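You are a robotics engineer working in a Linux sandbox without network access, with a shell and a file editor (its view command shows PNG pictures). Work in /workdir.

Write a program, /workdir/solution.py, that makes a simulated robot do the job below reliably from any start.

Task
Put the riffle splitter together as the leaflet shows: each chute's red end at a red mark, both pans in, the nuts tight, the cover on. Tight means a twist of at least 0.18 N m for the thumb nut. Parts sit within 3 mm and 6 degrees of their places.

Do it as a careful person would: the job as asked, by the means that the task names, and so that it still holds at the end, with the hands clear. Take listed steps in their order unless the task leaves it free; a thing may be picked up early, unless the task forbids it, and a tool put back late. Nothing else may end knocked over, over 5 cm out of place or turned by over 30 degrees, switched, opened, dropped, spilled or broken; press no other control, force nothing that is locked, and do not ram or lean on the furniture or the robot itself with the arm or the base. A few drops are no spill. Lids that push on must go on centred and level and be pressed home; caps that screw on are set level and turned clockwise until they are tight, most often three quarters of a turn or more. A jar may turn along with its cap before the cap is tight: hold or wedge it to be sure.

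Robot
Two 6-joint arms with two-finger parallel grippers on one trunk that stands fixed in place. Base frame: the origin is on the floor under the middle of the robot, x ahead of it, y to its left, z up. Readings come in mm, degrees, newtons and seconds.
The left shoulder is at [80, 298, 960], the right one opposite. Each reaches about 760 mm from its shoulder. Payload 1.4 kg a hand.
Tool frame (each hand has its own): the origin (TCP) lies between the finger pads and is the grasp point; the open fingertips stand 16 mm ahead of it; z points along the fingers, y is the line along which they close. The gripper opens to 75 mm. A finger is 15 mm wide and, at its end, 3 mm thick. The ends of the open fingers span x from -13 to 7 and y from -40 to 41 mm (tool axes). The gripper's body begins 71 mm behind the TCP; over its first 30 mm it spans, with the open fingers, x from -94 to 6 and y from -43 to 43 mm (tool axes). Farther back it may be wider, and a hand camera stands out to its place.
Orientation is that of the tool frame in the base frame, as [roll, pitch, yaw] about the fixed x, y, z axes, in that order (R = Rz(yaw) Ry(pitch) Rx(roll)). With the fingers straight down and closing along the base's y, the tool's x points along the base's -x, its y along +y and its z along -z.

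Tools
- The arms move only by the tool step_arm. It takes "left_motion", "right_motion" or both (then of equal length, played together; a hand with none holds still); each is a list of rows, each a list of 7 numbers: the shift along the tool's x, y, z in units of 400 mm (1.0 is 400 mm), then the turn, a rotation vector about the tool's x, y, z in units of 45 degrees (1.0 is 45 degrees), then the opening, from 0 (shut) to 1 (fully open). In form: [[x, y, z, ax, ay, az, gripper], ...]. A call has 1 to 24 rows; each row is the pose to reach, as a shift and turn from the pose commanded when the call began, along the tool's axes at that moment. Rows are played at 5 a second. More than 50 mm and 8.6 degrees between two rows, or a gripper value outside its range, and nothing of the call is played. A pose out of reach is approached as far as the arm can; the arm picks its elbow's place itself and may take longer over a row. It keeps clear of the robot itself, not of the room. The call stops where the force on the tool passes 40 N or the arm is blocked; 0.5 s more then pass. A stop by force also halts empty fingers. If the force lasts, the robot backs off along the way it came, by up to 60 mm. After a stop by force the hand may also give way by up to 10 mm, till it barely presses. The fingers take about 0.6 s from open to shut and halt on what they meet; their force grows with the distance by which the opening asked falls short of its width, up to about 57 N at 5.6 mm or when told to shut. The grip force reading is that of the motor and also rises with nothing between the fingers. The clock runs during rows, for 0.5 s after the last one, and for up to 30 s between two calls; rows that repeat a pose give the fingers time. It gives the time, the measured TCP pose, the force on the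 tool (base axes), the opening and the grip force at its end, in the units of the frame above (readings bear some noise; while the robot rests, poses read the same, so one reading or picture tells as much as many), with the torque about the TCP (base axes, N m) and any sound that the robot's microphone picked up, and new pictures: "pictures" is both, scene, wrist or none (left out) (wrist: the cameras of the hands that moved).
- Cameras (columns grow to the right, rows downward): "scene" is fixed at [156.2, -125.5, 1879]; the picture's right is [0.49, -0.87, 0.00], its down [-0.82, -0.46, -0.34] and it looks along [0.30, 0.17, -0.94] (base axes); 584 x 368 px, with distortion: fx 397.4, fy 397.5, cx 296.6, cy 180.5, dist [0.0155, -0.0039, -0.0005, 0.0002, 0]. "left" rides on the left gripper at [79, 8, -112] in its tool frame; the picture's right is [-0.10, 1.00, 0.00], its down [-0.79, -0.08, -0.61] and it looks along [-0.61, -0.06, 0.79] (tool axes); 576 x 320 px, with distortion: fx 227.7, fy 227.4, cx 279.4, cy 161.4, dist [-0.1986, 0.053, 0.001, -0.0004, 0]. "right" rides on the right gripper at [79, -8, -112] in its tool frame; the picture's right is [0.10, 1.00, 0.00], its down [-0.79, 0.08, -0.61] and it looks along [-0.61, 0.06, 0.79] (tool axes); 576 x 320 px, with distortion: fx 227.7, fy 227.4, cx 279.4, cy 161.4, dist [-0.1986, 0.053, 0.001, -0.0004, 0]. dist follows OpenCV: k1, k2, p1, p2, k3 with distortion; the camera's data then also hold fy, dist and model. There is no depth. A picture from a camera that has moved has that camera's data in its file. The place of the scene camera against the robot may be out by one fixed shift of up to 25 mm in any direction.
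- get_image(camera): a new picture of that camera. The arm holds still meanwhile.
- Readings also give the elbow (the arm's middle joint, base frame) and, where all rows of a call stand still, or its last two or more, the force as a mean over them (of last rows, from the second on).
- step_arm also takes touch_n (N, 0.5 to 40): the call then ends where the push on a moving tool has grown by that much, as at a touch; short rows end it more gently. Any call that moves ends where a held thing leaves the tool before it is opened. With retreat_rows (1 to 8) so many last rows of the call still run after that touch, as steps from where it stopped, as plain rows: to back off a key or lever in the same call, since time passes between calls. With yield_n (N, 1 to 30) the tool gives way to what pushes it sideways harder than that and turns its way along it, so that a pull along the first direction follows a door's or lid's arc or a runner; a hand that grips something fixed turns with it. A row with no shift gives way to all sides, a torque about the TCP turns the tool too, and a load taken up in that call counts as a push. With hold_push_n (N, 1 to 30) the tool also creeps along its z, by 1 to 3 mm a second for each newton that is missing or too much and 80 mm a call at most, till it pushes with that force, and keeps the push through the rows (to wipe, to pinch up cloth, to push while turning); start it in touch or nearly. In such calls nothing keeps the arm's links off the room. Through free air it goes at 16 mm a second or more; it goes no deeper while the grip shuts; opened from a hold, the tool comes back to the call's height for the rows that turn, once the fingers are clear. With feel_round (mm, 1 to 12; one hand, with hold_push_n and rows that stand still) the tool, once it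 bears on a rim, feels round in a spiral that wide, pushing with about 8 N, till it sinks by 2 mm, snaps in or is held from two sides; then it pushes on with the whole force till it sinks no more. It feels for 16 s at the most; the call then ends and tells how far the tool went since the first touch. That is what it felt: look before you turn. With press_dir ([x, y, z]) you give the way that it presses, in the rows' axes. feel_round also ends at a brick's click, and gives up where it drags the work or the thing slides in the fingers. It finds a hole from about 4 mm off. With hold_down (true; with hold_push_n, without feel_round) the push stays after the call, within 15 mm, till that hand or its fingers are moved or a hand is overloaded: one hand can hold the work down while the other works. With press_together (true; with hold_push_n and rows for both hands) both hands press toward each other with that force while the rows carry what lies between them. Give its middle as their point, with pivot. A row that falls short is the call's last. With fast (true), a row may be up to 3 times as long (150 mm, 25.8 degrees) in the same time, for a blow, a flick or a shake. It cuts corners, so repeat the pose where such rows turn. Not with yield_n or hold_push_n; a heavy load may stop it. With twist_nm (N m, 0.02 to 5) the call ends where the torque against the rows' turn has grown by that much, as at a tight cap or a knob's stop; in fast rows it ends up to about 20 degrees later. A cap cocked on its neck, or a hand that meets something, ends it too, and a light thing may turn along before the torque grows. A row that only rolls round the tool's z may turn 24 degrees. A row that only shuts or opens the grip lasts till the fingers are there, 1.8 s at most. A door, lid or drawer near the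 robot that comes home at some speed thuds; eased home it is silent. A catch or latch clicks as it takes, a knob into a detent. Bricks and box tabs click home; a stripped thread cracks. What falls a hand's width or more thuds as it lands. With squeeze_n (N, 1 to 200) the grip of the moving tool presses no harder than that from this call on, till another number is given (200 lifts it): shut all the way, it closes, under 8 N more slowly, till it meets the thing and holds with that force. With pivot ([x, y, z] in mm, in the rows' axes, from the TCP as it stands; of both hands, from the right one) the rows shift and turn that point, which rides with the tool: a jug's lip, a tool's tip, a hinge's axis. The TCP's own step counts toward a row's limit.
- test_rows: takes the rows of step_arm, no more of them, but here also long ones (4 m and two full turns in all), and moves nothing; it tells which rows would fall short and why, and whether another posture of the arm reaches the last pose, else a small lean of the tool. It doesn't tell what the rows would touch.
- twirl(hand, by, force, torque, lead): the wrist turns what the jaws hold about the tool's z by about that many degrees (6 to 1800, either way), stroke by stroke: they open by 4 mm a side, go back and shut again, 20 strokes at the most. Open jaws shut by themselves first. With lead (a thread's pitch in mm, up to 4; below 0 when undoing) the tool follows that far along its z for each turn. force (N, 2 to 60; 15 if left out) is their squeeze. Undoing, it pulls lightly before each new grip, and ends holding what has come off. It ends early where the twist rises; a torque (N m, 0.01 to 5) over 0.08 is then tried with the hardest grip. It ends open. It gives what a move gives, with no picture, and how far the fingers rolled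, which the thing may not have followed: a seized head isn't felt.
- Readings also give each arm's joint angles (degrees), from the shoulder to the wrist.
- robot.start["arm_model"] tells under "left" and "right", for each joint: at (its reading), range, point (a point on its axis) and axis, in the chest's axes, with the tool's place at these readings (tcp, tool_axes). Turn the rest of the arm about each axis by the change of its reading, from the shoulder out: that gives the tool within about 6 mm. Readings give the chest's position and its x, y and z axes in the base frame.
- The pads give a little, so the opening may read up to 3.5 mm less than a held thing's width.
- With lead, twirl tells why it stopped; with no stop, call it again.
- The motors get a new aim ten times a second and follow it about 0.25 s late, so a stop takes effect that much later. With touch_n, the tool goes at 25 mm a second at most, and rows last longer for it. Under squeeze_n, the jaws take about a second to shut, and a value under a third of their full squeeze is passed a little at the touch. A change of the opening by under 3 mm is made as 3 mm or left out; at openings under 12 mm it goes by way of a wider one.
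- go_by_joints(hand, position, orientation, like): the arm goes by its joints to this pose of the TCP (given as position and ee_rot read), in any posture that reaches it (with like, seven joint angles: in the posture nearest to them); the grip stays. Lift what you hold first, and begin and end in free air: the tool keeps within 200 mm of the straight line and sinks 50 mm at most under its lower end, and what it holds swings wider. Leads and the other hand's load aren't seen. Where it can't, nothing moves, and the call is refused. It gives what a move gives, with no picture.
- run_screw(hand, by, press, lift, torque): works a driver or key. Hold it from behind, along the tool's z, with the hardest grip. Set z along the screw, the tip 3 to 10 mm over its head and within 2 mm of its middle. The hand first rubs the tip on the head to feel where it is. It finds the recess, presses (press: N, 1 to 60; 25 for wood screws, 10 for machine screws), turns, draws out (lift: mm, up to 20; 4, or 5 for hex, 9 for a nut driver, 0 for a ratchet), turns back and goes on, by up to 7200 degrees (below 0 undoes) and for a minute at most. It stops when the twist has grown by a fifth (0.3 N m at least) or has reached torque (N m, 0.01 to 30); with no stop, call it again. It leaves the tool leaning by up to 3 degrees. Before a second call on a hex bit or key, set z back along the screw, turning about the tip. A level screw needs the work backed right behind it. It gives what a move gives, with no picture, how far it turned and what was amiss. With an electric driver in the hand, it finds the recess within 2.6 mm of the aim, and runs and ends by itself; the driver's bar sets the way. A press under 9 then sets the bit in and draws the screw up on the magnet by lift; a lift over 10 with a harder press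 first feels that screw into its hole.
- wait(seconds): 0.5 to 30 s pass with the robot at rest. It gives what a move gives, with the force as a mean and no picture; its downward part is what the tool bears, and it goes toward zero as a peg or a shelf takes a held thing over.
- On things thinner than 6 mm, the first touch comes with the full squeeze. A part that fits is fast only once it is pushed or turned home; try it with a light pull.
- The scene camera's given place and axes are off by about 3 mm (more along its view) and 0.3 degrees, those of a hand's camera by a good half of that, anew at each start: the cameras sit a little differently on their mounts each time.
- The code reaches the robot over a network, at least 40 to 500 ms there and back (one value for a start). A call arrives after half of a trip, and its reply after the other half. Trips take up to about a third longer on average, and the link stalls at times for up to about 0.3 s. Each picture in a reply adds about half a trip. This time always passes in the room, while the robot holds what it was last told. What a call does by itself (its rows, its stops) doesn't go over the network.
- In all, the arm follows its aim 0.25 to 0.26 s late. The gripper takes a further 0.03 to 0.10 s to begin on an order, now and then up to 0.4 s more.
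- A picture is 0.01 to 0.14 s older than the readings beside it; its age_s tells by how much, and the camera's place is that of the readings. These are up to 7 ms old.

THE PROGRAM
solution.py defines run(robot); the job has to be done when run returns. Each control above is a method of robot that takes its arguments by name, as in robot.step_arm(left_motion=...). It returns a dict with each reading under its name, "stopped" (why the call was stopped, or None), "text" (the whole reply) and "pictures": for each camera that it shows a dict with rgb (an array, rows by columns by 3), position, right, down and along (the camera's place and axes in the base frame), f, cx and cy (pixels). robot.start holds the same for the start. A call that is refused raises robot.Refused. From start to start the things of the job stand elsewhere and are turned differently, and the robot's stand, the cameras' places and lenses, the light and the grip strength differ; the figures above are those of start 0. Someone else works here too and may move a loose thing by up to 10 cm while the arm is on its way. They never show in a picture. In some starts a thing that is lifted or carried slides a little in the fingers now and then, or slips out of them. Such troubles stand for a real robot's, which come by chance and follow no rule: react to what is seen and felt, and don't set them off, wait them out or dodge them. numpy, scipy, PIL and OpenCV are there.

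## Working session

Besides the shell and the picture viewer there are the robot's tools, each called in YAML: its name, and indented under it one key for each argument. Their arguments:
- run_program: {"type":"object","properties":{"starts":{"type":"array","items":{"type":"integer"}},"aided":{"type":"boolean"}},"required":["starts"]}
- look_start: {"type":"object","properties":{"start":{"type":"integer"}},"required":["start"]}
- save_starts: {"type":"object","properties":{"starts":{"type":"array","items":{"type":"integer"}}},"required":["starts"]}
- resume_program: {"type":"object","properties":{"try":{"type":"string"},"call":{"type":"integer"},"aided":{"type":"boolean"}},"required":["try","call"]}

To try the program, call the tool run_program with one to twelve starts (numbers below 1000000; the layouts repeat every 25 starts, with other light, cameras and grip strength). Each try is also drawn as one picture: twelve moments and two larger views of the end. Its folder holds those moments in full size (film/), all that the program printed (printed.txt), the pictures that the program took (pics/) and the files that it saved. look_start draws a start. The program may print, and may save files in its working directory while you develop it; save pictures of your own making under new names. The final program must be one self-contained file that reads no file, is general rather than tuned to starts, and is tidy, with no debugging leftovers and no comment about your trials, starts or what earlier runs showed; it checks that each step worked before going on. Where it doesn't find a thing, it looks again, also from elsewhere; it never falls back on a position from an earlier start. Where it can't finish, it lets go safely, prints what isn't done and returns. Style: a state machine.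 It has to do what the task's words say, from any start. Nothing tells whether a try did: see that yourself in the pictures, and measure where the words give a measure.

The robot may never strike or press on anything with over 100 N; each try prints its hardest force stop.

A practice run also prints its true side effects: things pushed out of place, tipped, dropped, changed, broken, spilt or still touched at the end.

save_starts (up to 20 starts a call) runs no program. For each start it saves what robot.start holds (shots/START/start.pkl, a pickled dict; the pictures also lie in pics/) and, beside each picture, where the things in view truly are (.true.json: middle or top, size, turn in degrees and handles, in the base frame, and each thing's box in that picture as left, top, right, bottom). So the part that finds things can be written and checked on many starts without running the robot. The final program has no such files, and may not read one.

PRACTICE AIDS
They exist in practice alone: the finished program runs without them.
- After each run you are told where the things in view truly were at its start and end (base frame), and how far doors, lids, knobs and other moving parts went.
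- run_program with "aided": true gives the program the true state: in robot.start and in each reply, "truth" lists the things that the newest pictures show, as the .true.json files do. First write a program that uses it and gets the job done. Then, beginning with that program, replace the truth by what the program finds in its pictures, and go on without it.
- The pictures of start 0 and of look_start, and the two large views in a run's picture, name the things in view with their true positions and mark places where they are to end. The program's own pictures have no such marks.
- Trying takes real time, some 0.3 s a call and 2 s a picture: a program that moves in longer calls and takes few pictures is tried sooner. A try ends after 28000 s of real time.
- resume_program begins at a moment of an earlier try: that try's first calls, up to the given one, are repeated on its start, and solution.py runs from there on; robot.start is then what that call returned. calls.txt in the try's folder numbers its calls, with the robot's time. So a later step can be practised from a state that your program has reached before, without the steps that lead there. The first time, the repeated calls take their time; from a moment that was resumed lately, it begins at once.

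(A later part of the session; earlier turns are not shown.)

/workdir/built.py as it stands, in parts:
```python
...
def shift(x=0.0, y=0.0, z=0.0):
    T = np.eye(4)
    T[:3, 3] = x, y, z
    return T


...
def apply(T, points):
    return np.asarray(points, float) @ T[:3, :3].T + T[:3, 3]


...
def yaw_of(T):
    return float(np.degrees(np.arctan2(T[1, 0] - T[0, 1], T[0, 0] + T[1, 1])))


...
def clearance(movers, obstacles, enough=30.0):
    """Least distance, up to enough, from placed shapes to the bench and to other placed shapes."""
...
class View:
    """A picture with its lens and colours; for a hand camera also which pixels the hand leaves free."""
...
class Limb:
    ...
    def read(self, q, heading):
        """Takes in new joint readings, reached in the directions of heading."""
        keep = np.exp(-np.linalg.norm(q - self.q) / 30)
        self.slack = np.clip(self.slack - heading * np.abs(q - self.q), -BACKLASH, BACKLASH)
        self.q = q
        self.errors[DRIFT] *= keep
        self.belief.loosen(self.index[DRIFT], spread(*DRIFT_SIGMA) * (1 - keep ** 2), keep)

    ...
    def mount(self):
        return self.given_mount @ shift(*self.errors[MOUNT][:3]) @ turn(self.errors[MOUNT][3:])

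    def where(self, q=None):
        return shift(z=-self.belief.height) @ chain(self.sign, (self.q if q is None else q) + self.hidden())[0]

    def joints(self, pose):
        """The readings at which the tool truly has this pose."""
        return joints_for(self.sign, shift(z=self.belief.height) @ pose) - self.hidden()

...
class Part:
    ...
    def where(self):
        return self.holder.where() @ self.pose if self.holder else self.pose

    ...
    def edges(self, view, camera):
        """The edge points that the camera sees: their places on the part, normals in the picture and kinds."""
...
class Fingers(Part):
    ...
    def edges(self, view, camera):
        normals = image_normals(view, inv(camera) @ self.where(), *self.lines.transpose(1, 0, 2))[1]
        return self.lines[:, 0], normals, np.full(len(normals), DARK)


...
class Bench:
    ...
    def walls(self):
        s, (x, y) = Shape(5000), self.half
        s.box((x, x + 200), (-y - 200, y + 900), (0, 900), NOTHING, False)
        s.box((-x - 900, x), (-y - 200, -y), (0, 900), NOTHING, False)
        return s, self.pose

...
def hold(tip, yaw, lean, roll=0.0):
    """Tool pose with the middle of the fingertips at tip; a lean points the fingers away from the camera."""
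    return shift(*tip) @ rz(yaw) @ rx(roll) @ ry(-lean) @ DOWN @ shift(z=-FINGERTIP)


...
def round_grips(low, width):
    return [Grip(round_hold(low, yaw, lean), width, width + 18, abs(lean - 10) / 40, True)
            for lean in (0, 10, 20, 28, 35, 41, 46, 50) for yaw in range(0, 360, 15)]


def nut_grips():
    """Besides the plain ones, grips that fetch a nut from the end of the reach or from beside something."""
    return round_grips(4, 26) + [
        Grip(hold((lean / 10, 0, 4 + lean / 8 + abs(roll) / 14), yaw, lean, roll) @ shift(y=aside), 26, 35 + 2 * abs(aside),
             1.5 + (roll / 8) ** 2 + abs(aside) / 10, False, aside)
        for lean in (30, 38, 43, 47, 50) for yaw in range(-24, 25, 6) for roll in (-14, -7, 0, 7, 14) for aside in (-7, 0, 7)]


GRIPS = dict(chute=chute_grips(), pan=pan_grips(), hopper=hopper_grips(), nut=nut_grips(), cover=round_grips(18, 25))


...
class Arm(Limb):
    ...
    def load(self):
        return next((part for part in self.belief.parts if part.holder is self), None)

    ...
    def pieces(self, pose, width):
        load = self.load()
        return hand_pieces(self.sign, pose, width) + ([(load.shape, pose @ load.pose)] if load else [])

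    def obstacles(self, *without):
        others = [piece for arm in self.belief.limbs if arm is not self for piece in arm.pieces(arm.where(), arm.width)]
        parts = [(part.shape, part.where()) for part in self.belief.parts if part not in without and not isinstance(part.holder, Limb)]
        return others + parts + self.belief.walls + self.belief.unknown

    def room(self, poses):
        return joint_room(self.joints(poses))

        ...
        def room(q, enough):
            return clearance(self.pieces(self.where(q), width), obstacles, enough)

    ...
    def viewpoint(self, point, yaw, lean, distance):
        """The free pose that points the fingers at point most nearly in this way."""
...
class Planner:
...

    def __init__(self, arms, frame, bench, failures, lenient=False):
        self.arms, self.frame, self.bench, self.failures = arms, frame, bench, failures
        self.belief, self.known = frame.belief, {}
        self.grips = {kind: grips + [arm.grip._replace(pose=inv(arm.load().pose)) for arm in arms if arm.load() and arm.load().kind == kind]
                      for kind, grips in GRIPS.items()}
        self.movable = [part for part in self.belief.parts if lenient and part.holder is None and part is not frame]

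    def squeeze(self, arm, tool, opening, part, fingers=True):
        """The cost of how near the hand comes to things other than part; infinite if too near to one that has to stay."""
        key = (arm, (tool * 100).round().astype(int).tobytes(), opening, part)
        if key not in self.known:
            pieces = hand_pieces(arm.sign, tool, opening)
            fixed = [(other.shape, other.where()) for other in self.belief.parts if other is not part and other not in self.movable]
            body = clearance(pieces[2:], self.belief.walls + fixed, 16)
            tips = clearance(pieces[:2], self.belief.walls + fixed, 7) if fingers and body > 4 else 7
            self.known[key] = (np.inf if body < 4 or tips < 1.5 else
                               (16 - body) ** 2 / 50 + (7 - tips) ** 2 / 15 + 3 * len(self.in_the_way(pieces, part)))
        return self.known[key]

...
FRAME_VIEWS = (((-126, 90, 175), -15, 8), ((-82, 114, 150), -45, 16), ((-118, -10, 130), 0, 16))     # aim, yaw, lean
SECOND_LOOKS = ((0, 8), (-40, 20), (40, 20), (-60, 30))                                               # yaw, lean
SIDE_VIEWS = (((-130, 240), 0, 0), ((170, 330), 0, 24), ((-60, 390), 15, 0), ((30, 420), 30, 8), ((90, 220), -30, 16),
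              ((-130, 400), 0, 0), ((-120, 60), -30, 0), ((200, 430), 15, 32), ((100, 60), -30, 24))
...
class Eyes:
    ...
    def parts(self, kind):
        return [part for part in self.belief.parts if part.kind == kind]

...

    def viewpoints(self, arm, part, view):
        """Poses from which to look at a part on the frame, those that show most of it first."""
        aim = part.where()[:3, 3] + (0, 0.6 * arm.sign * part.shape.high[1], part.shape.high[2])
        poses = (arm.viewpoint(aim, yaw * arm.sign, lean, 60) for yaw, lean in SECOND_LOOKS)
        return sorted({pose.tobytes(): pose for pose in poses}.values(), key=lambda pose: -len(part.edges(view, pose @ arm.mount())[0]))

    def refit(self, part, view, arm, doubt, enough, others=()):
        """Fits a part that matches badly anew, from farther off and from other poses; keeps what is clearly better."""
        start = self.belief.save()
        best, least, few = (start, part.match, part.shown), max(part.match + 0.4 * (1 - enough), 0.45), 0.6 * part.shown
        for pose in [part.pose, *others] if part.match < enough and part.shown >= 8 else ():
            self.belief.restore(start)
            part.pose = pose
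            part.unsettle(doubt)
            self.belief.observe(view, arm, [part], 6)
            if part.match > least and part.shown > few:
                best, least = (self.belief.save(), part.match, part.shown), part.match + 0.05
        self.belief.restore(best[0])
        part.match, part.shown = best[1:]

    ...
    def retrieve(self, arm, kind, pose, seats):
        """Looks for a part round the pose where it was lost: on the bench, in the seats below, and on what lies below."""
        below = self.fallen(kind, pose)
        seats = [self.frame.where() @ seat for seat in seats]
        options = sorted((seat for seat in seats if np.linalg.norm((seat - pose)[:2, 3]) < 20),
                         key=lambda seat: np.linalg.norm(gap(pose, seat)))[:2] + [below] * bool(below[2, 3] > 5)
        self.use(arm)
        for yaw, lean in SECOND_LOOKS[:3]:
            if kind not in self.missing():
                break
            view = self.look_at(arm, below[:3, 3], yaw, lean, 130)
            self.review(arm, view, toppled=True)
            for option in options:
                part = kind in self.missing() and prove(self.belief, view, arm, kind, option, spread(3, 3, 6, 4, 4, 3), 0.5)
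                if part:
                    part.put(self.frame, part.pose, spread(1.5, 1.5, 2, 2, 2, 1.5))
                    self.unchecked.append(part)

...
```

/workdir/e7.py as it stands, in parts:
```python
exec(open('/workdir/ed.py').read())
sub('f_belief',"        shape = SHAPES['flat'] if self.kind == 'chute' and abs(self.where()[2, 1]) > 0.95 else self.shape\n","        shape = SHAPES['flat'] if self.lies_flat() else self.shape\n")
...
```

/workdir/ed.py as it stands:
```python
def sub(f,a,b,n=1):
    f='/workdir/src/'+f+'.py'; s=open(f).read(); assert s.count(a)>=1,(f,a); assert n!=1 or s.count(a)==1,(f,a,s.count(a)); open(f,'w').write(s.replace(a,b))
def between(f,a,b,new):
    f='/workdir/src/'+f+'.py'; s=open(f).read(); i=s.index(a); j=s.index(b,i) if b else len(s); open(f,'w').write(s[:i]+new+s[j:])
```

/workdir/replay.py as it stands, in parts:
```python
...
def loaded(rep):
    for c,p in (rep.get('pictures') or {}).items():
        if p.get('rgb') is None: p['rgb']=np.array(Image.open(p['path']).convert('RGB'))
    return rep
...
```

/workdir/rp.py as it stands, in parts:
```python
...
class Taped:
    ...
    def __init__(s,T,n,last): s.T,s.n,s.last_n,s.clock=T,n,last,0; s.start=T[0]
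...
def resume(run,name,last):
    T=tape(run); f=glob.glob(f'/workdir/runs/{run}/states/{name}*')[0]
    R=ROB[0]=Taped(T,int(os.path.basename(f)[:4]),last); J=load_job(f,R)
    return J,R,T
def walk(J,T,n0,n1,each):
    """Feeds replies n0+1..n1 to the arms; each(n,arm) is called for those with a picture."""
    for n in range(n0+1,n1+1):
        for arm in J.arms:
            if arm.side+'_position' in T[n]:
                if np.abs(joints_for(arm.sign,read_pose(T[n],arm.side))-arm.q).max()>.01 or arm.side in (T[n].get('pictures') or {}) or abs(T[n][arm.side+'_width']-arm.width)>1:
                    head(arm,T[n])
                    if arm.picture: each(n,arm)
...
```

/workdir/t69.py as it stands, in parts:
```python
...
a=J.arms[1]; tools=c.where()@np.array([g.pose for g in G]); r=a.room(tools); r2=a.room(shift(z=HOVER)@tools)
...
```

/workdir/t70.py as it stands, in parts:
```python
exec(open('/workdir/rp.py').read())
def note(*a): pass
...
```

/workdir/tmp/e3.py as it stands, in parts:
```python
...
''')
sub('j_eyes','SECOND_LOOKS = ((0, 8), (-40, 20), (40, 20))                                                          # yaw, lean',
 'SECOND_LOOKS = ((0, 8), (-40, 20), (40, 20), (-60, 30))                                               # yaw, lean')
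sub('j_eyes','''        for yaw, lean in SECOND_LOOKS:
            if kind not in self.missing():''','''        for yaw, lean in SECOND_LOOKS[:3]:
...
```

View /workdir/tmp/a.png

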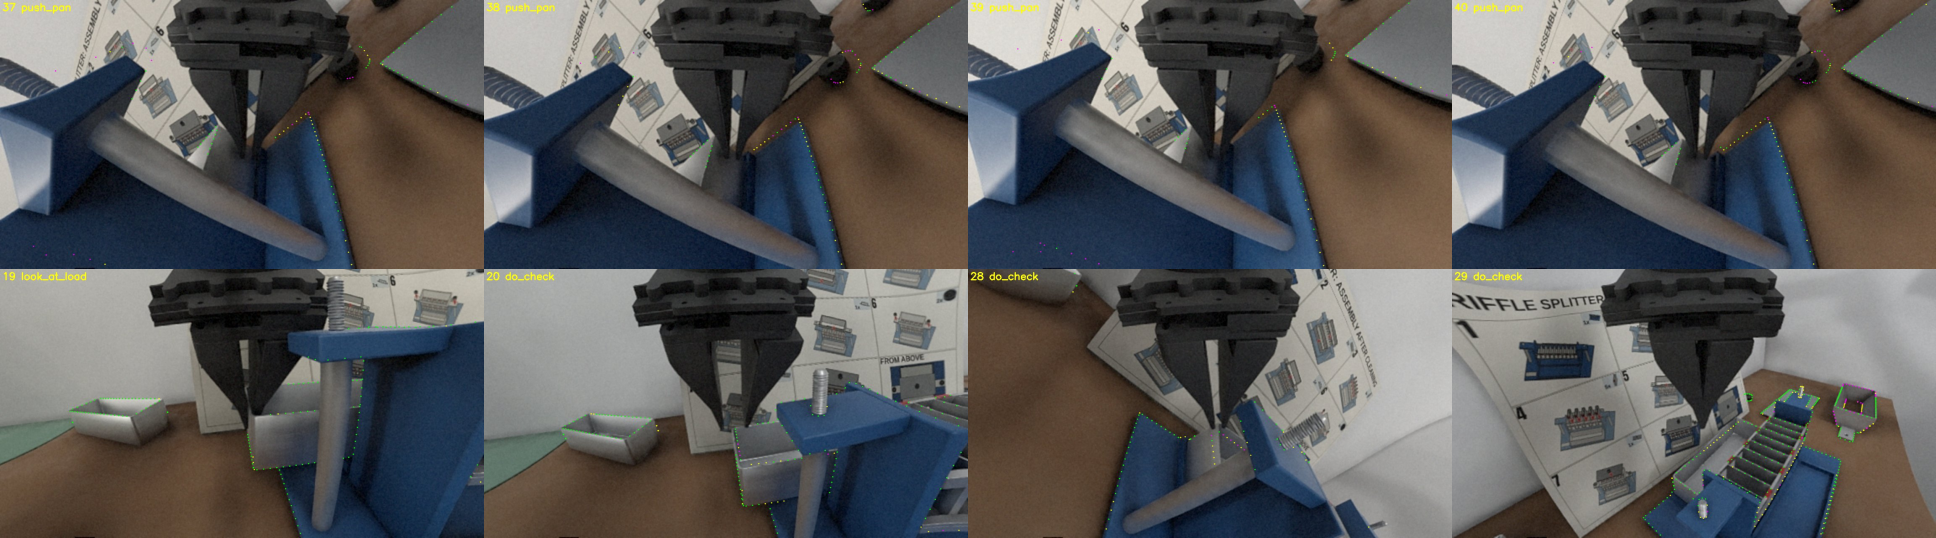

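```bash
cd /workdir && cat > t72.py <<'EOF'
exec(open('/workdir/rp.py').read())
def note(*a): pass
for run,name in (('026_start504','0080_RECOVER'),('026_start522','0057_CHOOSE')):
    J,R,T=resume(run,name,0)
    pan=[p for p in J.parts('pan') if p.holder is J.frame and p.pose[0,3]>0][0]
    print(run,J.frame.pose[:2,3].round(),round(yaw_of(J.frame.pose)),J.belief.walls[1][1][:2,3].round())
    for arm in J.arms:
        for o in J.arms: o.q=o.joints(hold((250,420*o.sign,250),0,0)); o.width=0
        view=View(loaded(T[0])['pictures'][arm.side],arm.mount(),0.) if hasattr(loaded(T[0])['pictures'][arm.side]['rgb'],'shape') else None
        print(' old',[len(pan.edges(view,p@arm.mount())[0]) for p in J.viewpoints(arm,pan,view)])
        t0=time.time(); out=[]; obs=arm.obstacles()
        for x,y,z,yaw,lean in product((-40,0,40,70),(0,60,120,180,240),(70,110,160,210),range(-90,1,15),(0,16,32,48)):
            pose=J.frame.pose@hold((x,y*arm.sign,z),yaw*arm.sign,lean)
            if arm.room(pose)>4 and clearance(arm.pieces(pose,0),obs,22)>=22:
                pts=pan.edges(view,pose@arm.mount())[0]
                out.append((len(pts),x,y,z,yaw,lean,round(np.linalg.norm((pose@arm.mount())[:3,3]-pan.where()[:3,3]))))
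        print(' ',arm.side,len(out),round(time.time()-t0),sorted(out)[::-1][:8])
EOF
python t72.py
```

```text
026_start504 [566. -25.] -4 [713. -32.]
 old [18, 5]
  left 399 3 [(42, 70, 180, 110, -60, 48, 339), (41, 70, 240, 210, -45, 48, 425), (41, 70, 120, 160, -45, 48, 303), (40, 70, 180, 160, -45, 48, 350), (40, 40, 180, 210, -60, 48, 394), (40, -40, 180, 160, -90, 32, 391), (39, 40, 120, 160, -60, 48, 319), (38, 70, 240, 160, -45, 48, 400)]
 old [6, 4]
  right 626 5 [(74, 70, 120, 110, -75, 48, 296), (66, 70, 180, 110, -75, 48, 351), (42, 70, 120, 110, -45, 32, 290), (41, 70, 120, 160, -45, 48, 306), (41, 0, 60, 160, -75, 32, 305), (40, 70, 120, 160, -60, 48, 315), (40, 40, 120, 160, -75, 48, 325), (39, 40, 120, 160, -60, 32, 336)]
026_start522 [528.  10.] 0 [662.  19.]
 old [41, 40, 33, 32]
  left 734 6 [(78, 70, 120, 110, -75, 48, 294), (68, 70, 120, 160, -75, 48, 319), (66, 70, 180, 110, -75, 48, 349), (64, 70, 180, 160, -75, 48, 370), (64, 40, 120, 160, -75, 32, 335), (62, 70, 240, 110, -75, 48, 406), (61, 40, 180, 210, -75, 48, 399), (60, 70, 180, 160, -60, 32, 374)]
 old [41, 38, 37, 37]
  right 745 6 [(85, 70, 120, 110, -75, 48, 292), (75, 70, 120, 160, -75, 48, 316), (70, 70, 180, 160, -75, 48, 368), (68, 70, 240, 160, -75, 48, 421), (67, 70, 180, 110, -75, 48, 347), (61, 40, 180, 110, -90, 48, 349), (58, 70, 240, 110, -75, 48, 403), (54, 70, 180, 160, -60, 32, 371)]
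```

```bash
cd /workdir && cat > e8.py <<'EOF'
exec(open('/workdir/ed.py').read())
# ---- nut grips
between('g_grips','def nut_grips():','GRIPS = dict','''def nut_grips():
    """Besides the plain ones, grips that fetch a nut from the end of the reach or from beside something."""
    slants = {(k * roll, -k * aside) for roll, aside in ((0, 0), (0, 7), (7, 0), (7, 7), (7, 12), (11, 7), (14, 3)) for k in (1, -1)}
    return round_grips(4, 26) + [
        Grip(hold((lean / 10, 0, 4 + lean / 8 + roll ** 2 / 70 + abs(roll * aside) / 90), yaw, lean, roll) @ shift(y=aside), 26,
             35 + 2 * abs(aside), 1.5 + (roll / 8) ** 2 + abs(aside) / 10, False, aside)
        for lean in (30, 38, 42, 45, 48, 51) for yaw in range(-24, 25, 4) for roll, aside in sorted(slants)]


''')
# ---- shrinking margins
sub('i_plan','''    def __init__(self, arms, frame, bench, failures, lenient=False):
''','''    def __init__(self, arms, frame, bench, failures, lenient=False):
        self.margin = 4 - 1.5 * failures['plans']            # mm between the hand's body and other things
''')
sub('i_plan','''if fingers and body > 4 else 7
            self.known[key] = (np.inf if body < 4 or tips < 1.5 else''','''if fingers and body > self.margin else 7
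            self.known[key] = (np.inf if body < self.margin or tips < 0.375 * self.margin else''')
# ---- views of a part on the frame
between('j_eyes','    def viewpoints(self','    def refit(self','''    def viewpoints(self, part, view, first):
        """Arms and poses from which much of a part on the frame shows, best first; it counts for an arm to be first."""
        options = []
        for arm in self.arms:
            aim = apply(self.frame.where(), part.pose[:3, 3] * (1.5, 1, 1) + (0, 0.6 * arm.sign * part.shape.high[1], part.shape.high[2]))
            poses = (arm.viewpoint(aim, yaw * arm.sign, lean, 60) for yaw, lean in CLOSE_LOOKS)
            options += [(len(part.edges(view, pose @ arm.mount())[0]) * (1.5 if arm is first else 1), arm, pose)
                        for pose in {pose.tobytes(): pose for pose in poses}.values()]
        options.sort(key=lambda option: -option[0])
        return [(arm, pose) for count, arm, pose in options[:3] if count >= 0.4 * options[0][0]]

''')
sub('j_eyes','''SECOND_LOOKS = ((0, 8), (-40, 20), (40, 20), (-60, 30))                                               # yaw, lean
''','''SECOND_LOOKS = ((0, 8), (-40, 20), (40, 20))                                                          # yaw, lean
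CLOSE_LOOKS = (*SECOND_LOOKS, (-60, 30), (-75, 48), (-50, 48))
''')
sub('j_eyes',"SECOND_LOOKS[:3]","SECOND_LOOKS")
sub('k_hands',"SECOND_LOOKS[:3]","SECOND_LOOKS")
EOF
python e8.py; cat > t72.py <<'EOF'
exec(open('/workdir/rp.py').read())
def note(*a): pass
for run,name in (('026_start504','0080_RECOVER'),('026_start522','0057_CHOOSE')):
    J,R,T=resume(run,name,0)
    view=View(loaded(T[0])['pictures']['left'],J.arms[0].mount(),0.)
    for pan in [p for p in J.parts('pan') if p.holder is J.frame]:
      for first in J.arms:
        t0=time.time(); o=J.viewpoints(pan,view,first)
        print(run,pan.pose[0,3].round(),first.side,round(time.time()-t0,1),[(a.side,len(pan.edges(view,p@a.mount())[0]),(inv(J.frame.pose)@p@(0,0,16,1))[:3].round().astype(int).tolist()) for a,p in o])
EOF
python t72.py; python t69.py | head -12 | cut -c1-60; python - <<'EOF'
import pickle,glob,numpy as np
exec(open('/workdir/dev.py').read())
E=[]
for f in glob.glob('/workdir/runs/02[1-6]*/state.pkl'):
    S=pickle.load(open(f,'rb')); E+=[e[:6] for e in S['errors']]
E=np.array(E); print(len(E),E.mean(0).round(1),E.std(0).round(2),np.abs(E).max(0).round(1))
EOF
```

```text
frame [491. -72.   0.] 6
cover [ 550. -400.   -0.] -5
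nut [ 728. -317.   -0.] 0
[array([-0.3,  0.4, -0.1,  1.2,  2.1,  1.1]), array([ 0.5,  
433
1.0 right 168 8.8 inf [np.float64(-10.3), np.float64(5.3), n
1.1 right 191 7.8 inf [np.float64(-19.2), np.float64(5.3), n
1.2 right 169 7.3 inf [np.float64(-11.0), np.float64(5.3), n
1.5 right 1095 9.3 inf [np.float64(-11.3), np.float64(5.3), 
1.5 right 1108 9.5 inf [np.float64(-8.5), np.float64(5.3), n
1.5 right 1121 9.5 inf [np.float64(-5.8), np.float64(5.3), n
1.5 right 1134 9.4 inf [np.float64(-5.6), np.float64(5.3), n
88 [-0.2  0.4 -0.4  0.2  0.   0. ] [1.24 0.3  0.51 2.09 1.49 2.11] [2.8 1.  2.1 5.1 3.2 5.8]Traceback (most recent call last):
  File "/workdir/t72.py", line 8, in <module>
    t0=time.time(); o=J.viewpoints(pan,view,first)
                      ~~~~~~~~~~~~^^^^^^^^^^^^^^^^
  File "/workdir/src/j_eyes.py", line 79, in viewpoints
    for pose in {pose.tobytes(): pose for pose in poses}.values()]
                                                  ^^^^^
  File "/workdir/src/j_eyes.py", line 77, in <genexpr>
    poses = (arm.viewpoint(aim, yaw * arm.sign, lean, 60) for yaw, lean in CLOSE_LOOKS)
             ~~~~~~~~~~~~~^^^^^^^^^^^^^^^^^^^^^^^^^^^^^^^
  File "/workdir/src/h_arm.py", line 243, in viewpoint
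    raise Trouble('no place for the %s camera' % self.side)
Trouble: no place for the left camera
```

```bash
cd /workdir && ls && wc -l src/*.py && cat ed.py && cat lg.sh
```

```text
__pycache__
ba0.py
build.py
built.py
bundle.py
cmp.py
dev.py
devinit.py
devlog.py
e1.py
e2.py
e3.py
e4.py
e5.py
e6.py
e7.py
e8.py
ed.py
explib.py
f1.py
f2.py
f3.py
f4.py
k0.py
k1.py
k2.py
lg.sh
mock.py
multi.py
obs.py
old_hands.py
pics
replay.py
rp.py
runs
shots
show.py
sol_dev.py
sol_drop.py
sol_drop2.py
sol_full.py
solution.py
src
src_v1
src_v2
src_v3
src_v4
src_v5
src_v6
start0
t1.py
t10.py
t11.py
t12.py
t13.py
t14.py
t15.py
t16.py
t17.py
t18.py
t19.py
t2.py
t20.py
t21.py
t22.py
t23.py
t24.py
t25.py
t26.py
t27.py
t28.py
t29.py
t3.py
t30.py
t31.py
t32.py
t33.py
t34.py
t35.py
t36.py
t37.py
t38.py
t39.py
t39b.py
t4.py
t40.py
t41.py
t42.py
t43.py
t44.py
t45.py
t46.py
t47.py
t48.py
t49.py
t5.py
t50.py
t51.py
t52.py
t53.py
t54.py
t55.py
t56.py
t57.py
t58.py
t59.py
t6.py
t60.py
t61.py
t62.py
t63.py
t64.py
t65.py
t66.py
t67.py
t68.py
t69.py
t7.py
t70.py
t71.py
t72.py
t8.py
t9.py
tmp
topmap.py
tp.py
vis0.py
zoom.py
   115 src/a_geo.py
   160 src/b_shape.py
   160 src/c_parts.py
    54 src/d_kin.py
   100 src/e_view.py
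   283 src/f_belief.py
   213 src/f_find.py
    64 src/g_grips.py
   346 src/h_arm.py
   269 src/i_plan.py
   213 src/j_eyes.py
   304 src/k_hands.py
    93 src/l_nuts.py
   249 src/m_job.py
  2623 total
def sub(f,a,b,n=1):
    f='/workdir/src/'+f+'.py'; s=open(f).read(); assert s.count(a)>=1,(f,a); assert n!=1 or s.count(a)==1,(f,a,s.count(a)); open(f,'w').write(s.replace(a,b))
def between(f,a,b,new):
    f='/workdir/src/'+f+'.py'; s=open(f).read(); i=s.index(a); j=s.index(b,i) if b else len(s); open(f,'w').write(s[:i]+new+s[j:])
#!/bin/bash
# lg.sh RUN START [grep pattern] [width] [from] [to] [max lines]
echo "## $2"; grep -vE " pic |stops so far|KEY stopped in" /workdir/runs/$1_start$2/log.txt | grep -E "${3:-.}" | sed -E 's/^\[([0-9]+) [0-9]+s [0-9]+r\]/\1/; s/ +/ /g; s/\[ /[/g; s/ \]/]/g' | awk -v a=${5:-0} -v b=${6:-99999} '$1+0>=a && $1+0<=b' | cut -c1-${4:-150} | head -${7:-50}
```

```bash
cd /workdir && cat src/j_eyes.py src/m_job.py
```

```text
# ---------------------------------------------------------------- looking about

RESTING = spread(.5, .5, .05, .05, .05, .5)
FRAME_VIEWS = (((-126, 90, 175), -15, 8), ((-82, 114, 150), -45, 16), ((-118, -10, 130), 0, 16))     # aim, yaw, lean
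SECOND_LOOKS = ((0, 8), (-40, 20), (40, 20))                                                          # yaw, lean
CLOSE_LOOKS = (*SECOND_LOOKS, (-60, 30), (-75, 48), (-50, 48))
SIDE_VIEWS = (((-130, 240), 0, 0), ((170, 330), 0, 24), ((-60, 390), 15, 0), ((30, 420), 30, 8), ((90, 220), -30, 16),
              ((-130, 400), 0, 0), ((-120, 60), -30, 0), ((200, 430), 15, 32), ((100, 60), -30, 24))


def slab(height):
    s = Shape(5000)
    s.box((0, 1200), (-1000, 1000), (-1, height), NOTHING, False)
    return s, SAME


class Eyes:
    """Keeps the belief in step with what the cameras show."""

    def __init__(self, robot):
        self.robot, self.belief, self.bench = robot, Belief(BENCH_HEIGHT), Bench()
        self.arms = [Arm(robot, self.belief, side) for side in ('left', 'right')]
        self.frame, self.label_votes, self.losses = None, 0.0, Counter()
        self.unchecked, self.lost = [], []          # parts let go on the frame; parts that are not where they were

    def parts(self, kind):
        return [part for part in self.belief.parts if part.kind == kind]

    def missing(self):
        return [kind for kind, count in COUNTS.items() if len(self.parts(kind)) < count]

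    def use(self, arm):
        """Clears the way for this arm."""
        for other in self.arms:
            if other is not arm:
                other.park()

    def wary(self, unknown):
        """While things are unknown the hands keep well above the bench."""
        self.belief.unknown = [slab(60)] * unknown

    def chart(self, arm, view):
        self.bench.add(Overview(view, arm.camera()[0]))
        self.belief.walls = [self.bench.walls(), self.bench.leaflet(self.frame.pose)]

    def agreement(self, arm, view, saved, doubt):
        """Fits a saved state to a picture, with more doubt about the arm's joints; gives the share of edge points that match."""
        self.belief.restore(saved)
        self.belief.loosen(arm.index[DRIFT], spread(*[doubt] * 6))
        self.belief.observe(view, arm, self.belief.parts, 6 if doubt else 4)
        shown, matches = np.array([(part.shown, part.match) for part in self.belief.parts]).T
        return np.average(matches, weights=shown) if shown.sum() > 100 else 1.0

    def look(self, arm):
        view, saved = arm.view(), self.belief.save()
        plain = self.agreement(arm, view, saved, 0)
        if plain < 0.42 and self.agreement(arm, view, saved, 1.2) < plain + 0.15:
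            self.agreement(arm, view, saved, 0)
        if plain < 0.42: note('  relock', round(plain, 2), [(p.kind, p.shown, round(p.match, 2)) for p in self.belief.parts if p.shown > 30])  # DEV
        snap(self.belief, view, arm, FOUND[0], sys._getframe(1).f_code.co_name)  # DEV
        return view

    def look_at(self, arm, point, yaw, lean, distance):
        arm.travel(arm.viewpoint(point, yaw, lean, distance), 0, look=True)
        return self.look(arm)

    def look_at_frame(self, arm, aim, yaw, lean):
        arm.travel(arm.viewpoint(self.frame.pose[:3, 3] + np.multiply(aim, (1, arm.sign, 1)), yaw * arm.sign, lean, 40), 0, look=True)

    def viewpoints(self, part, view, first):
        """Arms and poses from which much of a part on the frame shows, best first; it counts for an arm to be first."""
        options = []
        for arm in self.arms:
            aim = apply(self.frame.where(), part.pose[:3, 3] * (1.5, 1, 1) + (0, 0.6 * arm.sign * part.shape.high[1], part.shape.high[2]))
            poses = (arm.viewpoint(aim, yaw * arm.sign, lean, 60) for yaw, lean in CLOSE_LOOKS)
            options += [(len(part.edges(view, pose @ arm.mount())[0]) * (1.5 if arm is first else 1), arm, pose)
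                        for pose in {pose.tobytes(): pose for pose in poses}.values()]
        options.sort(key=lambda option: -option[0])
        return [(arm, pose) for count, arm, pose in options[:3] if count >= 0.4 * options[0][0]]

    def refit(self, part, view, arm, doubt, enough, others=()):
        """Fits a part that matches badly anew, from farther off and from other poses; keeps what is clearly better."""
        start = self.belief.save()
        best, least, few = (start, part.match, part.shown), max(part.match + 0.4 * (1 - enough), 0.45), 0.6 * part.shown
        for pose in [part.pose, *others] if part.match < enough and part.shown >= 8 else ():
            self.belief.restore(start)
            part.pose = pose
            part.unsettle(doubt)
            self.belief.observe(view, arm, [part], 6)
            note('  refit', part.kind, best[2], best[1], part.shown, part.match)  # DEV
            if part.match > least and part.shown > few:
                best, least = (self.belief.save(), part.match, part.shown), part.match + 0.05
        self.belief.restore(best[0])
        part.match, part.shown = best[1:]

    def lose(self, part, arm):
        note('LOST', part.kind, part.where()[:3, 3])  # DEV
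        self.lost.append((arm, part.kind, part.where()))
        self.losses[part.kind] += 1
        self.belief.parts.remove(part)

    def fallen(self, kind, pose):
        """Where a part ends if it falls straight down from pose."""
        others = [(part.shape, part.where()) for part in self.belief.parts if not isinstance(part.holder, Limb)]
        while (room := clearance([(SHAPES[kind], pose)], others)) > 1.5:
            pose = shift(z=-room) @ pose
        return pose

    def retrieve(self, arm, kind, pose, seats):
        """Looks for a part round the pose where it was lost: on the bench, in the seats below, and on what lies below."""
        below = self.fallen(kind, pose)
        seats = [self.frame.where() @ seat for seat in seats]
        options = sorted((seat for seat in seats if np.linalg.norm((seat - pose)[:2, 3]) < 20),
                         key=lambda seat: np.linalg.norm(gap(pose, seat)))[:2] + [below] * bool(below[2, 3] > 5)
        self.use(arm)
        for yaw, lean in SECOND_LOOKS:
            if kind not in self.missing():
                break
            view = self.look_at(arm, below[:3, 3], yaw, lean, 130)
            self.review(arm, view, toppled=True)
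            for option in options:
                part = kind in self.missing() and prove(self.belief, view, arm, kind, option, spread(3, 3, 6, 4, 4, 3), 0.5)
                if part:
                    part.put(self.frame, part.pose, spread(1.5, 1.5, 2, 2, 2, 1.5))
                    self.unchecked.append(part)

    def review(self, arm, view, toppled=False):
        """Looks for the missing parts in a picture, and anew for those that it does not bear out."""
        camera, doubtful = arm.camera()[0], {}
        for part in [part for part in self.belief.parts if part.holder is None and part.kind in COUNTS]:
            sight = camera[:3, 3] - apply(part.pose, part.shape.middle)
            red_counts = part.shape is not SHAPES['toppled'] and (unit(sight)[2] > 0.7 or part.match < 0.5)
            shares = [min(share, 1) for colour, share in backing(part, view, camera).items() if colour != RED or red_counts]
            telling = shares and part.shown >= 8 and (np.linalg.norm(sight) < 390 or max(shares) < 0.5)
            if telling and (min(shares) < 1 or part.shown > 18 and part.match < DOUBTFUL[part.kind]):
                doubtful[part] = np.mean(shares)
        self.belief.parts = [part for part in self.belief.parts if part not in doubtful]
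        overview = Overview(view, camera) if self.missing() else None
        for rests in ({kind: [rest] for kind, rest in UPRIGHT.items()}, TOPPLED)[:1 + toppled]:
            for kind in self.missing():
                for part in detect(self.belief, self.bench, view, arm, overview, kind, rests[kind]):
                    note('found', kind, part.pose[:3, 3].round(), round(yaw_of(part.pose)), round(tilt_of(part.pose)))  # DEV
                    part.unsettle(RESTING)
                    if kind == 'chute' and (toppled or self.losses[kind]):
                        part.shape = SHAPES['toppled']
        for part, share in doubtful.items():
            note('doubt', part.kind, part.pose[:2, 3], part.shown, part.match, share)  # DEV
            twin = next((new for new in self.parts(part.kind) if np.abs(gap(part.pose, new.where())).max() < 5), None)
            others = [(other.shape, other.where()) for other in self.belief.parts]
            if twin:
                self.belief.parts[self.belief.parts.index(twin)] = part
                part.pose, part.index, part.match = twin.pose, twin.index, twin.match
            elif share > 0.55 and part.kind in self.missing() and clearance([(part.shape, shift(z=3) @ part.pose)], others, 0) > -3:
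                self.belief.parts.append(part)
            else:  # DEV
                note('GONE')  # DEV

    def spot_frame(self):
        """Finds the frame's blue plate roughly, from above or else from a hand."""
        for camera in ('scene', 'scene', 'left', 'right'):
            picture = self.robot.get_image(camera=camera)['pictures'][camera]
            arm = next((arm for arm in self.arms if arm.side == camera), None)
            view = View(picture, arm.mount(), arm.width) if arm else View(picture)
            patch = largest_patch(Overview(view, shift(z=-self.belief.height - PLATE_TOP) @ camera_pose(picture)).materials == BLUE, 7)
            if patch and np.all(np.abs(patch[1] - (100, 150)) < (30, 45)):
                return self.belief.add('frame', patch[0], spread(20, 20, .05, .05, .05, 3))
            self.use(None)
        raise Trouble('the frame is not to be seen')

    def fix_frame(self, arm):
        """Looks at the frame from three sides, which also tells the arm's hidden errors."""
        self.use(arm)
        for aim in FRAME_VIEWS:
            self.look_at_frame(arm, *aim)
            view, saved = arm.view(), self.belief.save()
            self.belief.align(view, arm, self.frame)
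            self.belief.observe(view, arm, self.belief.parts, 8)
            snap(self.belief, view, arm, FOUND[0], 'fix')  # DEV
            if self.frame.match < 0.5:
                self.belief.restore(saved)
                continue
            if arm is self.arms[1]:
                self.chart(arm, view)
            label = view.project(apply(inv(arm.camera()[0]) @ self.frame.pose, corners_of((-80, -72, -64), (104, 112, 120), (PLATE_TOP,))))
            self.label_votes += np.float32([0, -1, 1, 0, 0, 0])[view.material_at(label[None])].sum()
            arm.fixed = True
        if not arm.fixed:
            raise Trouble('the %s camera does not make out the frame' % arm.side)

    def sweep(self, arm, views, least=0, toppled=False):
        """Looks over an arm's side of the bench, at least from so many places, until nothing is missing."""
        for count, (aim, yaw, lean) in enumerate(views):
            if count >= least and not self.missing():
                break
            self.use(arm)
            view = self.look_at(arm, self.frame.pose[:3, 3] + (aim[0], aim[1] * arm.sign, 0), yaw * arm.sign, lean, 150)
            if least:
                self.chart(arm, view)
            self.review(arm, view, toppled)

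    def survey(self):
        self.wary(True)
        for arm in self.arms:
            if not arm.fixed and arm.width > 70:
                self.belief.observe(arm.view(), arm, [Fingers(arm, arm.width)])
        self.frame = self.frame or self.spot_frame()
        for arm in self.arms:
            self.fix_frame(arm)
        for arm in self.arms[::-1]:
            self.sweep(arm, SIDE_VIEWS[:3], 3)
        self.wary(False)


# ---------------------------------------------------------------- the job as a state machine

State = Enum('State', 'SURVEY SEARCH EXAMINE CHOOSE TAKE SET_DOWN FIT PUSH CHECK TIGHTEN INSPECT RECOVER FINISH')
MOST_STEPS, MOST_TROUBLES = 450, 30
CONVINCING = dict(chute=(8, .33), pan=(30, .75), hopper=(8, .5), nut=(8, .4), cover=(20, .68))     # edge points, share that matches
PAN_STOPS = ((1, 0), *product((1, -1), (20, 45, PAN_SHORT)))                                       # where a pan may stick on its way in


class Job(Hands):
    """Each state is a method that does one step and returns the next state."""

    def __init__(self, robot):
        super().__init__(robot)
        self.steps, self.move, self.short_pan, self.inspected = [], None, None, True
        self.tight, self.examined, self.failures, self.troubles = set(), set(), Counter(), []

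    def run(self):
        state = State.SURVEY
        for _ in range(MOST_STEPS):
            if state is State.FINISH or len(self.troubles) >= MOST_TROUBLES:
                break
            note('==', state.name)  # DEV
            dump_job(self, state)  # DEV
            try:
                state = getattr(self, 'do_' + state.name.lower())()
            except (Trouble, self.robot.Refused) as trouble:
                note('TROUBLE', trouble)  # DEV
                self.troubles.append(str(trouble))
                state = State.RECOVER
        note('== FINISH')  # DEV
        self.do_finish()

    # -- the state of the work

    def occupant(self, seat):
        return next((part for part in self.belief.parts if part.seat is seat), None)

    def open_seats(self):
        """The empty seats of the first step that is not complete."""
        return next(filter(None, ([seat for seat in step if not self.occupant(seat)] for step in self.steps)), [])

    def slack_nuts(self):
        return [nut for nut in self.parts('nut') if nut.seat and nut not in self.tight]

    def tumbled(self):
        """The chutes of which it is not yet known which way up they lie."""
        return [part for part in self.belief.parts if part.shape is SHAPES['toppled'] and not part.holder and part not in self.examined]

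    def places(self, kind, part=None):
        """The poses in the seats of a kind that hold no other part, each with its seat."""
        return [(seat, pose) for step in self.steps for seat in step if seat.kind == kind and self.occupant(seat) in (None, part)
                for pose in seat.poses]

    def nearest(self, part):
        """The seat that a part on the frame is nearest to, its pose there, and the way from that to the part."""
        return min(((seat, pose, gap(pose, part.pose)) for seat, pose in self.places(part.kind, part)),
                   key=lambda option: np.linalg.norm(option[2]))

    def in_place(self, part):
        _, pose, offset = self.nearest(part)
        note('  seat', _.name, offset.round(1), part.shown, part.match, round(lift(part.shape, part.pose) - pose[2, 3], 1))  # DEV
        truth(self, part)  # DEV
        if part.kind == 'nut':
            return np.abs(offset[:2]).max() < 3 and offset[2] < 3.5
        if part.kind in ('pan', 'cover'):                       # once these are down, the rim round them holds them in place
            return np.all(np.abs(offset) < (4.5, 5, 3.5, 4, 5, 4)) and lift(part.shape, part.pose) < pose[2, 3] + 5
        return np.all(np.abs(offset) < (2.8 if self.failures[part] else 2.4, 3, 2.5, 4, 5, 4))

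    def short(self, part):
        """Whether this is a pan that has its front in its bay, but not yet its rear."""
        offset, front = np.abs(self.nearest(part)[2]), min(apply(part.pose, np.outer((1, -1), PAN_END * EY)), key=lambda end: end[2])
        return (part.kind == 'pan' and offset[0] < 6 and offset[1] > 2 and offset[2] > 2 and offset[3:].max() < 10
                and front[2] < RIM_TOP - 2 and front[1] * part.pose[1, 3] < 0)

    def settled(self, part):
        """Whether the last picture shows clearly that a part lies in a seat, or can be pushed into one."""
        shown, match = CONVINCING[part.kind]
        return part.shown >= shown and part.match > match and (self.in_place(part) or self.short(part))

    def last_arm(self):
        return min(self.arms, key=lambda arm: (arm.picture is None, arm.parked))

    def planner(self):
        return Planner(self.arms, self.frame, self.bench, self.failures)

    # -- the states

    def do_survey(self):
        self.survey()
        self.steps = self.steps or leaflet_steps(self.label_votes > 0)
        return State.SEARCH if self.missing() else State.CHOOSE

    def do_search(self):
        """Looks for missing parts: where one was lost, and then all over the bench."""
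        self.wary(True)
        while self.lost:
            arm, kind, pose = self.lost.pop()
            self.retrieve(arm, kind, pose, [pose for _, pose in self.places(kind)])
        for arm in sorted(self.arms, key=lambda arm: (arm.sign > 0) != bool({'chute', 'pan'} & set(self.missing()))):
            self.sweep(arm, SIDE_VIEWS[::-1], toppled=True)
        self.wary(False)
        note('missing', self.missing())  # DEV
        return State.CHOOSE

    def do_examine(self):
        chute = self.tumbled()[0]
        self.examined.add(chute)
        self.examine(chute, OPEN - 0.1 * self.failures['look', chute])
        self.failures['look', chute] += 1
        return State.CHOOSE

    def do_choose(self):
        seats, self.move = self.open_seats(), None
        if not any(arm.load() for arm in self.arms):
            if self.unchecked:
                return State.CHECK
            if self.tumbled():
                return State.EXAMINE
            if any(self.failures['turn', nut] < 4 for nut in self.slack_nuts()):
                return State.TIGHTEN
            if not self.inspected and (not seats or seats[0].kind == 'hopper'):
                return State.INSPECT
        if not seats:
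            return State.FINISH
        spare = self.steps[1] if seats[0] in self.steps[0] else []
        self.move = move = self.planner().next_move(seats, spare)
        if not move:
            self.troubles.append('no way to fill the seat of the %s' % seats[0].name)
            self.failures['plans'] += 1
            self.unchecked = [part for part in self.belief.parts if part.holder is self.frame and not part.seat]
            return State.SEARCH if self.failures['plans'] < 4 else State.FINISH
        note('MOVE', move.part.kind, move.part.where()[:3, 3].round(), move.arm.side, 'to', move.seat.name if move.seat else move.goal[:2, 3].round(), 'cost', round(move.cost, 1), 'lean', round(np.degrees(np.arcsin(-move.grip.pose[2, 0]))), 'along', move.along)  # DEV
        return State.TAKE if not move.arm.load() else State.FIT if move.seat else State.SET_DOWN

    def do_take(self):
        self.failures['since the take'] = 0
        self.examined.discard(self.move.part)
        self.take(self.move.part, self.move.arm, self.move.grip)
        return State.FIT if self.move.seat else State.SET_DOWN

    def do_set_down(self):
        self.failures[self.move.part, self.move.arm, id(self.move.grip)] += 0.5
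        self.set_down(self.move)
        return State.CHOOSE

    def do_fit(self):
        getattr(self, 'fit_' + self.move.part.kind)(self.move)
        self.inspected = False
        return State.CHECK

    def do_check(self):
        """Looks, if need be from more sides, whether a part on the frame has come to rest in a seat."""
        part, arm = self.unchecked.pop(), self.last_arm()
        part.seat, view, goal = None, self.look(arm), self.nearest(part)[1]
        others = [pan_pose(goal, end, y=along, slope=pan_slope(along)) for end, along in PAN_STOPS if part.kind == 'pan']
        if not self.settled(part):
            self.use(arm)
            for pose in self.viewpoints(arm, part, view)[:3]:
                arm.travel(pose, 0, look=True)
                part.unsettle(spread(1, 1, 2, 1, 1, 1))
                self.refit(part, self.look(arm), arm, spread(3, 3, 9, 5, 7, 3), CONVINCING[part.kind][1] + 0.1, others)
                if self.settled(part):
                    break
        if part.match < 0.2:
            self.lose(part, arm)
        elif self.in_place(part) and (part.kind not in ('pan', 'cover') or self.settled(part) or self.failures[part] > 1):
            part.seat = self.nearest(part)[0]
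            return State.CHOOSE
        elif self.short(part) and self.failures['push', part] < 3:
            self.short_pan = part
            return State.PUSH
        self.failures[part] += 1
        del self.failures['push', part]
        raise Trouble('the %s is not in its seat' % part.kind)

    def do_push(self):
        pan = self.short_pan
        self.failures['push', pan] += 1
        goal, end = self.nearest(pan)[1], int(np.sign(pan.pose[1, 3]))
        push = self.planner().pushes(pan, goal, end, abs(pan.pose[1, 3]))
        if not push:
            raise Trouble('there is no room to push the pan')
        note('push', push.arm.side, push.cost, push.place[:3, 3])  # DEV
        self.push_pan(pan, goal, end, push)
        return State.CHECK

    def do_tighten(self):
        nut = min(self.slack_nuts(), key=lambda nut: self.failures['turn', nut])
        self.failures['turn', nut] += 1
        try:
            Wrench(self, nut).tighten()
        except Trouble:
            self.unchecked.append(nut)
            raise
        self.tight.add(nut)
        return State.CHOOSE

    def do_inspect(self):
        """Looks once more at the parts that lie loose in their seats: before the hopper hides the chutes, and at the end."""
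        self.inspected, arm = True, self.last_arm()
        kinds = ('pan', 'chute' if self.open_seats() else 'cover')
        parts = [part for part in self.belief.parts if part.seat and part.kind in kinds]
        for part in parts:
            self.belief.loosen(part.index, spread(.5, .5, 1, .5, .5, .5))
        self.use(arm)
        self.look_at_frame(arm, *FRAME_VIEWS[1])
        self.look(arm)
        self.unchecked += [part for part in parts if part.shown >= 20 and (part.match < DOUBTFUL[part.kind] / 2 or not self.in_place(part))]
        return State.CHOOSE

    def do_recover(self):
        """Gets the hands clear after a trouble, and notes what has been dropped and what has failed."""
        move, self.move = self.move, None
        if move:
            self.failures.update([move.part, move.seat and move.seat.name, 'since the take'])
            self.failures[move.part, move.arm, id(move.arm.grip if move.arm.load() else move.grip)] += 2
            if self.failures[move.part] > 3 and move.part.holder is None and move.part in self.belief.parts:
                self.lose(move.part, move.arm)
        for arm in self.arms:
            if arm.load():
                arm.fingers(0)
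                if not arm.gripping():
                    self.lose(arm.load(), arm)
            elif arm.opening < 1 < arm.width:
                arm.fingers(arm.width + RELEASE)
            if not arm.parked and clearance(arm.pieces(arm.where(), arm.width), arm.obstacles(), 12) < 12:
                arm.rise(HOVER)
        if not all(arm.fixed for arm in self.arms) or not self.steps:
            return State.SURVEY
        self.wary(False)
        return State.SEARCH if self.missing() and not any(arm.load() for arm in self.arms) else State.CHOOSE

    def do_finish(self):
        """Puts down what is held, takes the hands clear and tells what is not done."""
        for arm in 3 * self.arms:
            with suppress(Trouble, self.robot.Refused):
                if arm.load() and arm.gripping():
                    self.set_down(self.planner().put_away(arm.load()))
                arm.park()
        undone = ['the %s is not in place' % seat.name for step in self.steps or leaflet_steps(True) for seat in step if not self.occupant(seat)]
        undone += ['the %s is not tight' % nut.seat.name for nut in self.slack_nuts()]
        reason = self.troubles[-1] if self.troubles else 'too many steps'
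        print('Not done: %s. Last trouble: %s.' % ('; '.join(undone), reason) if undone else 'The splitter is assembled.')


def run(robot):
    Job(robot).run()
```

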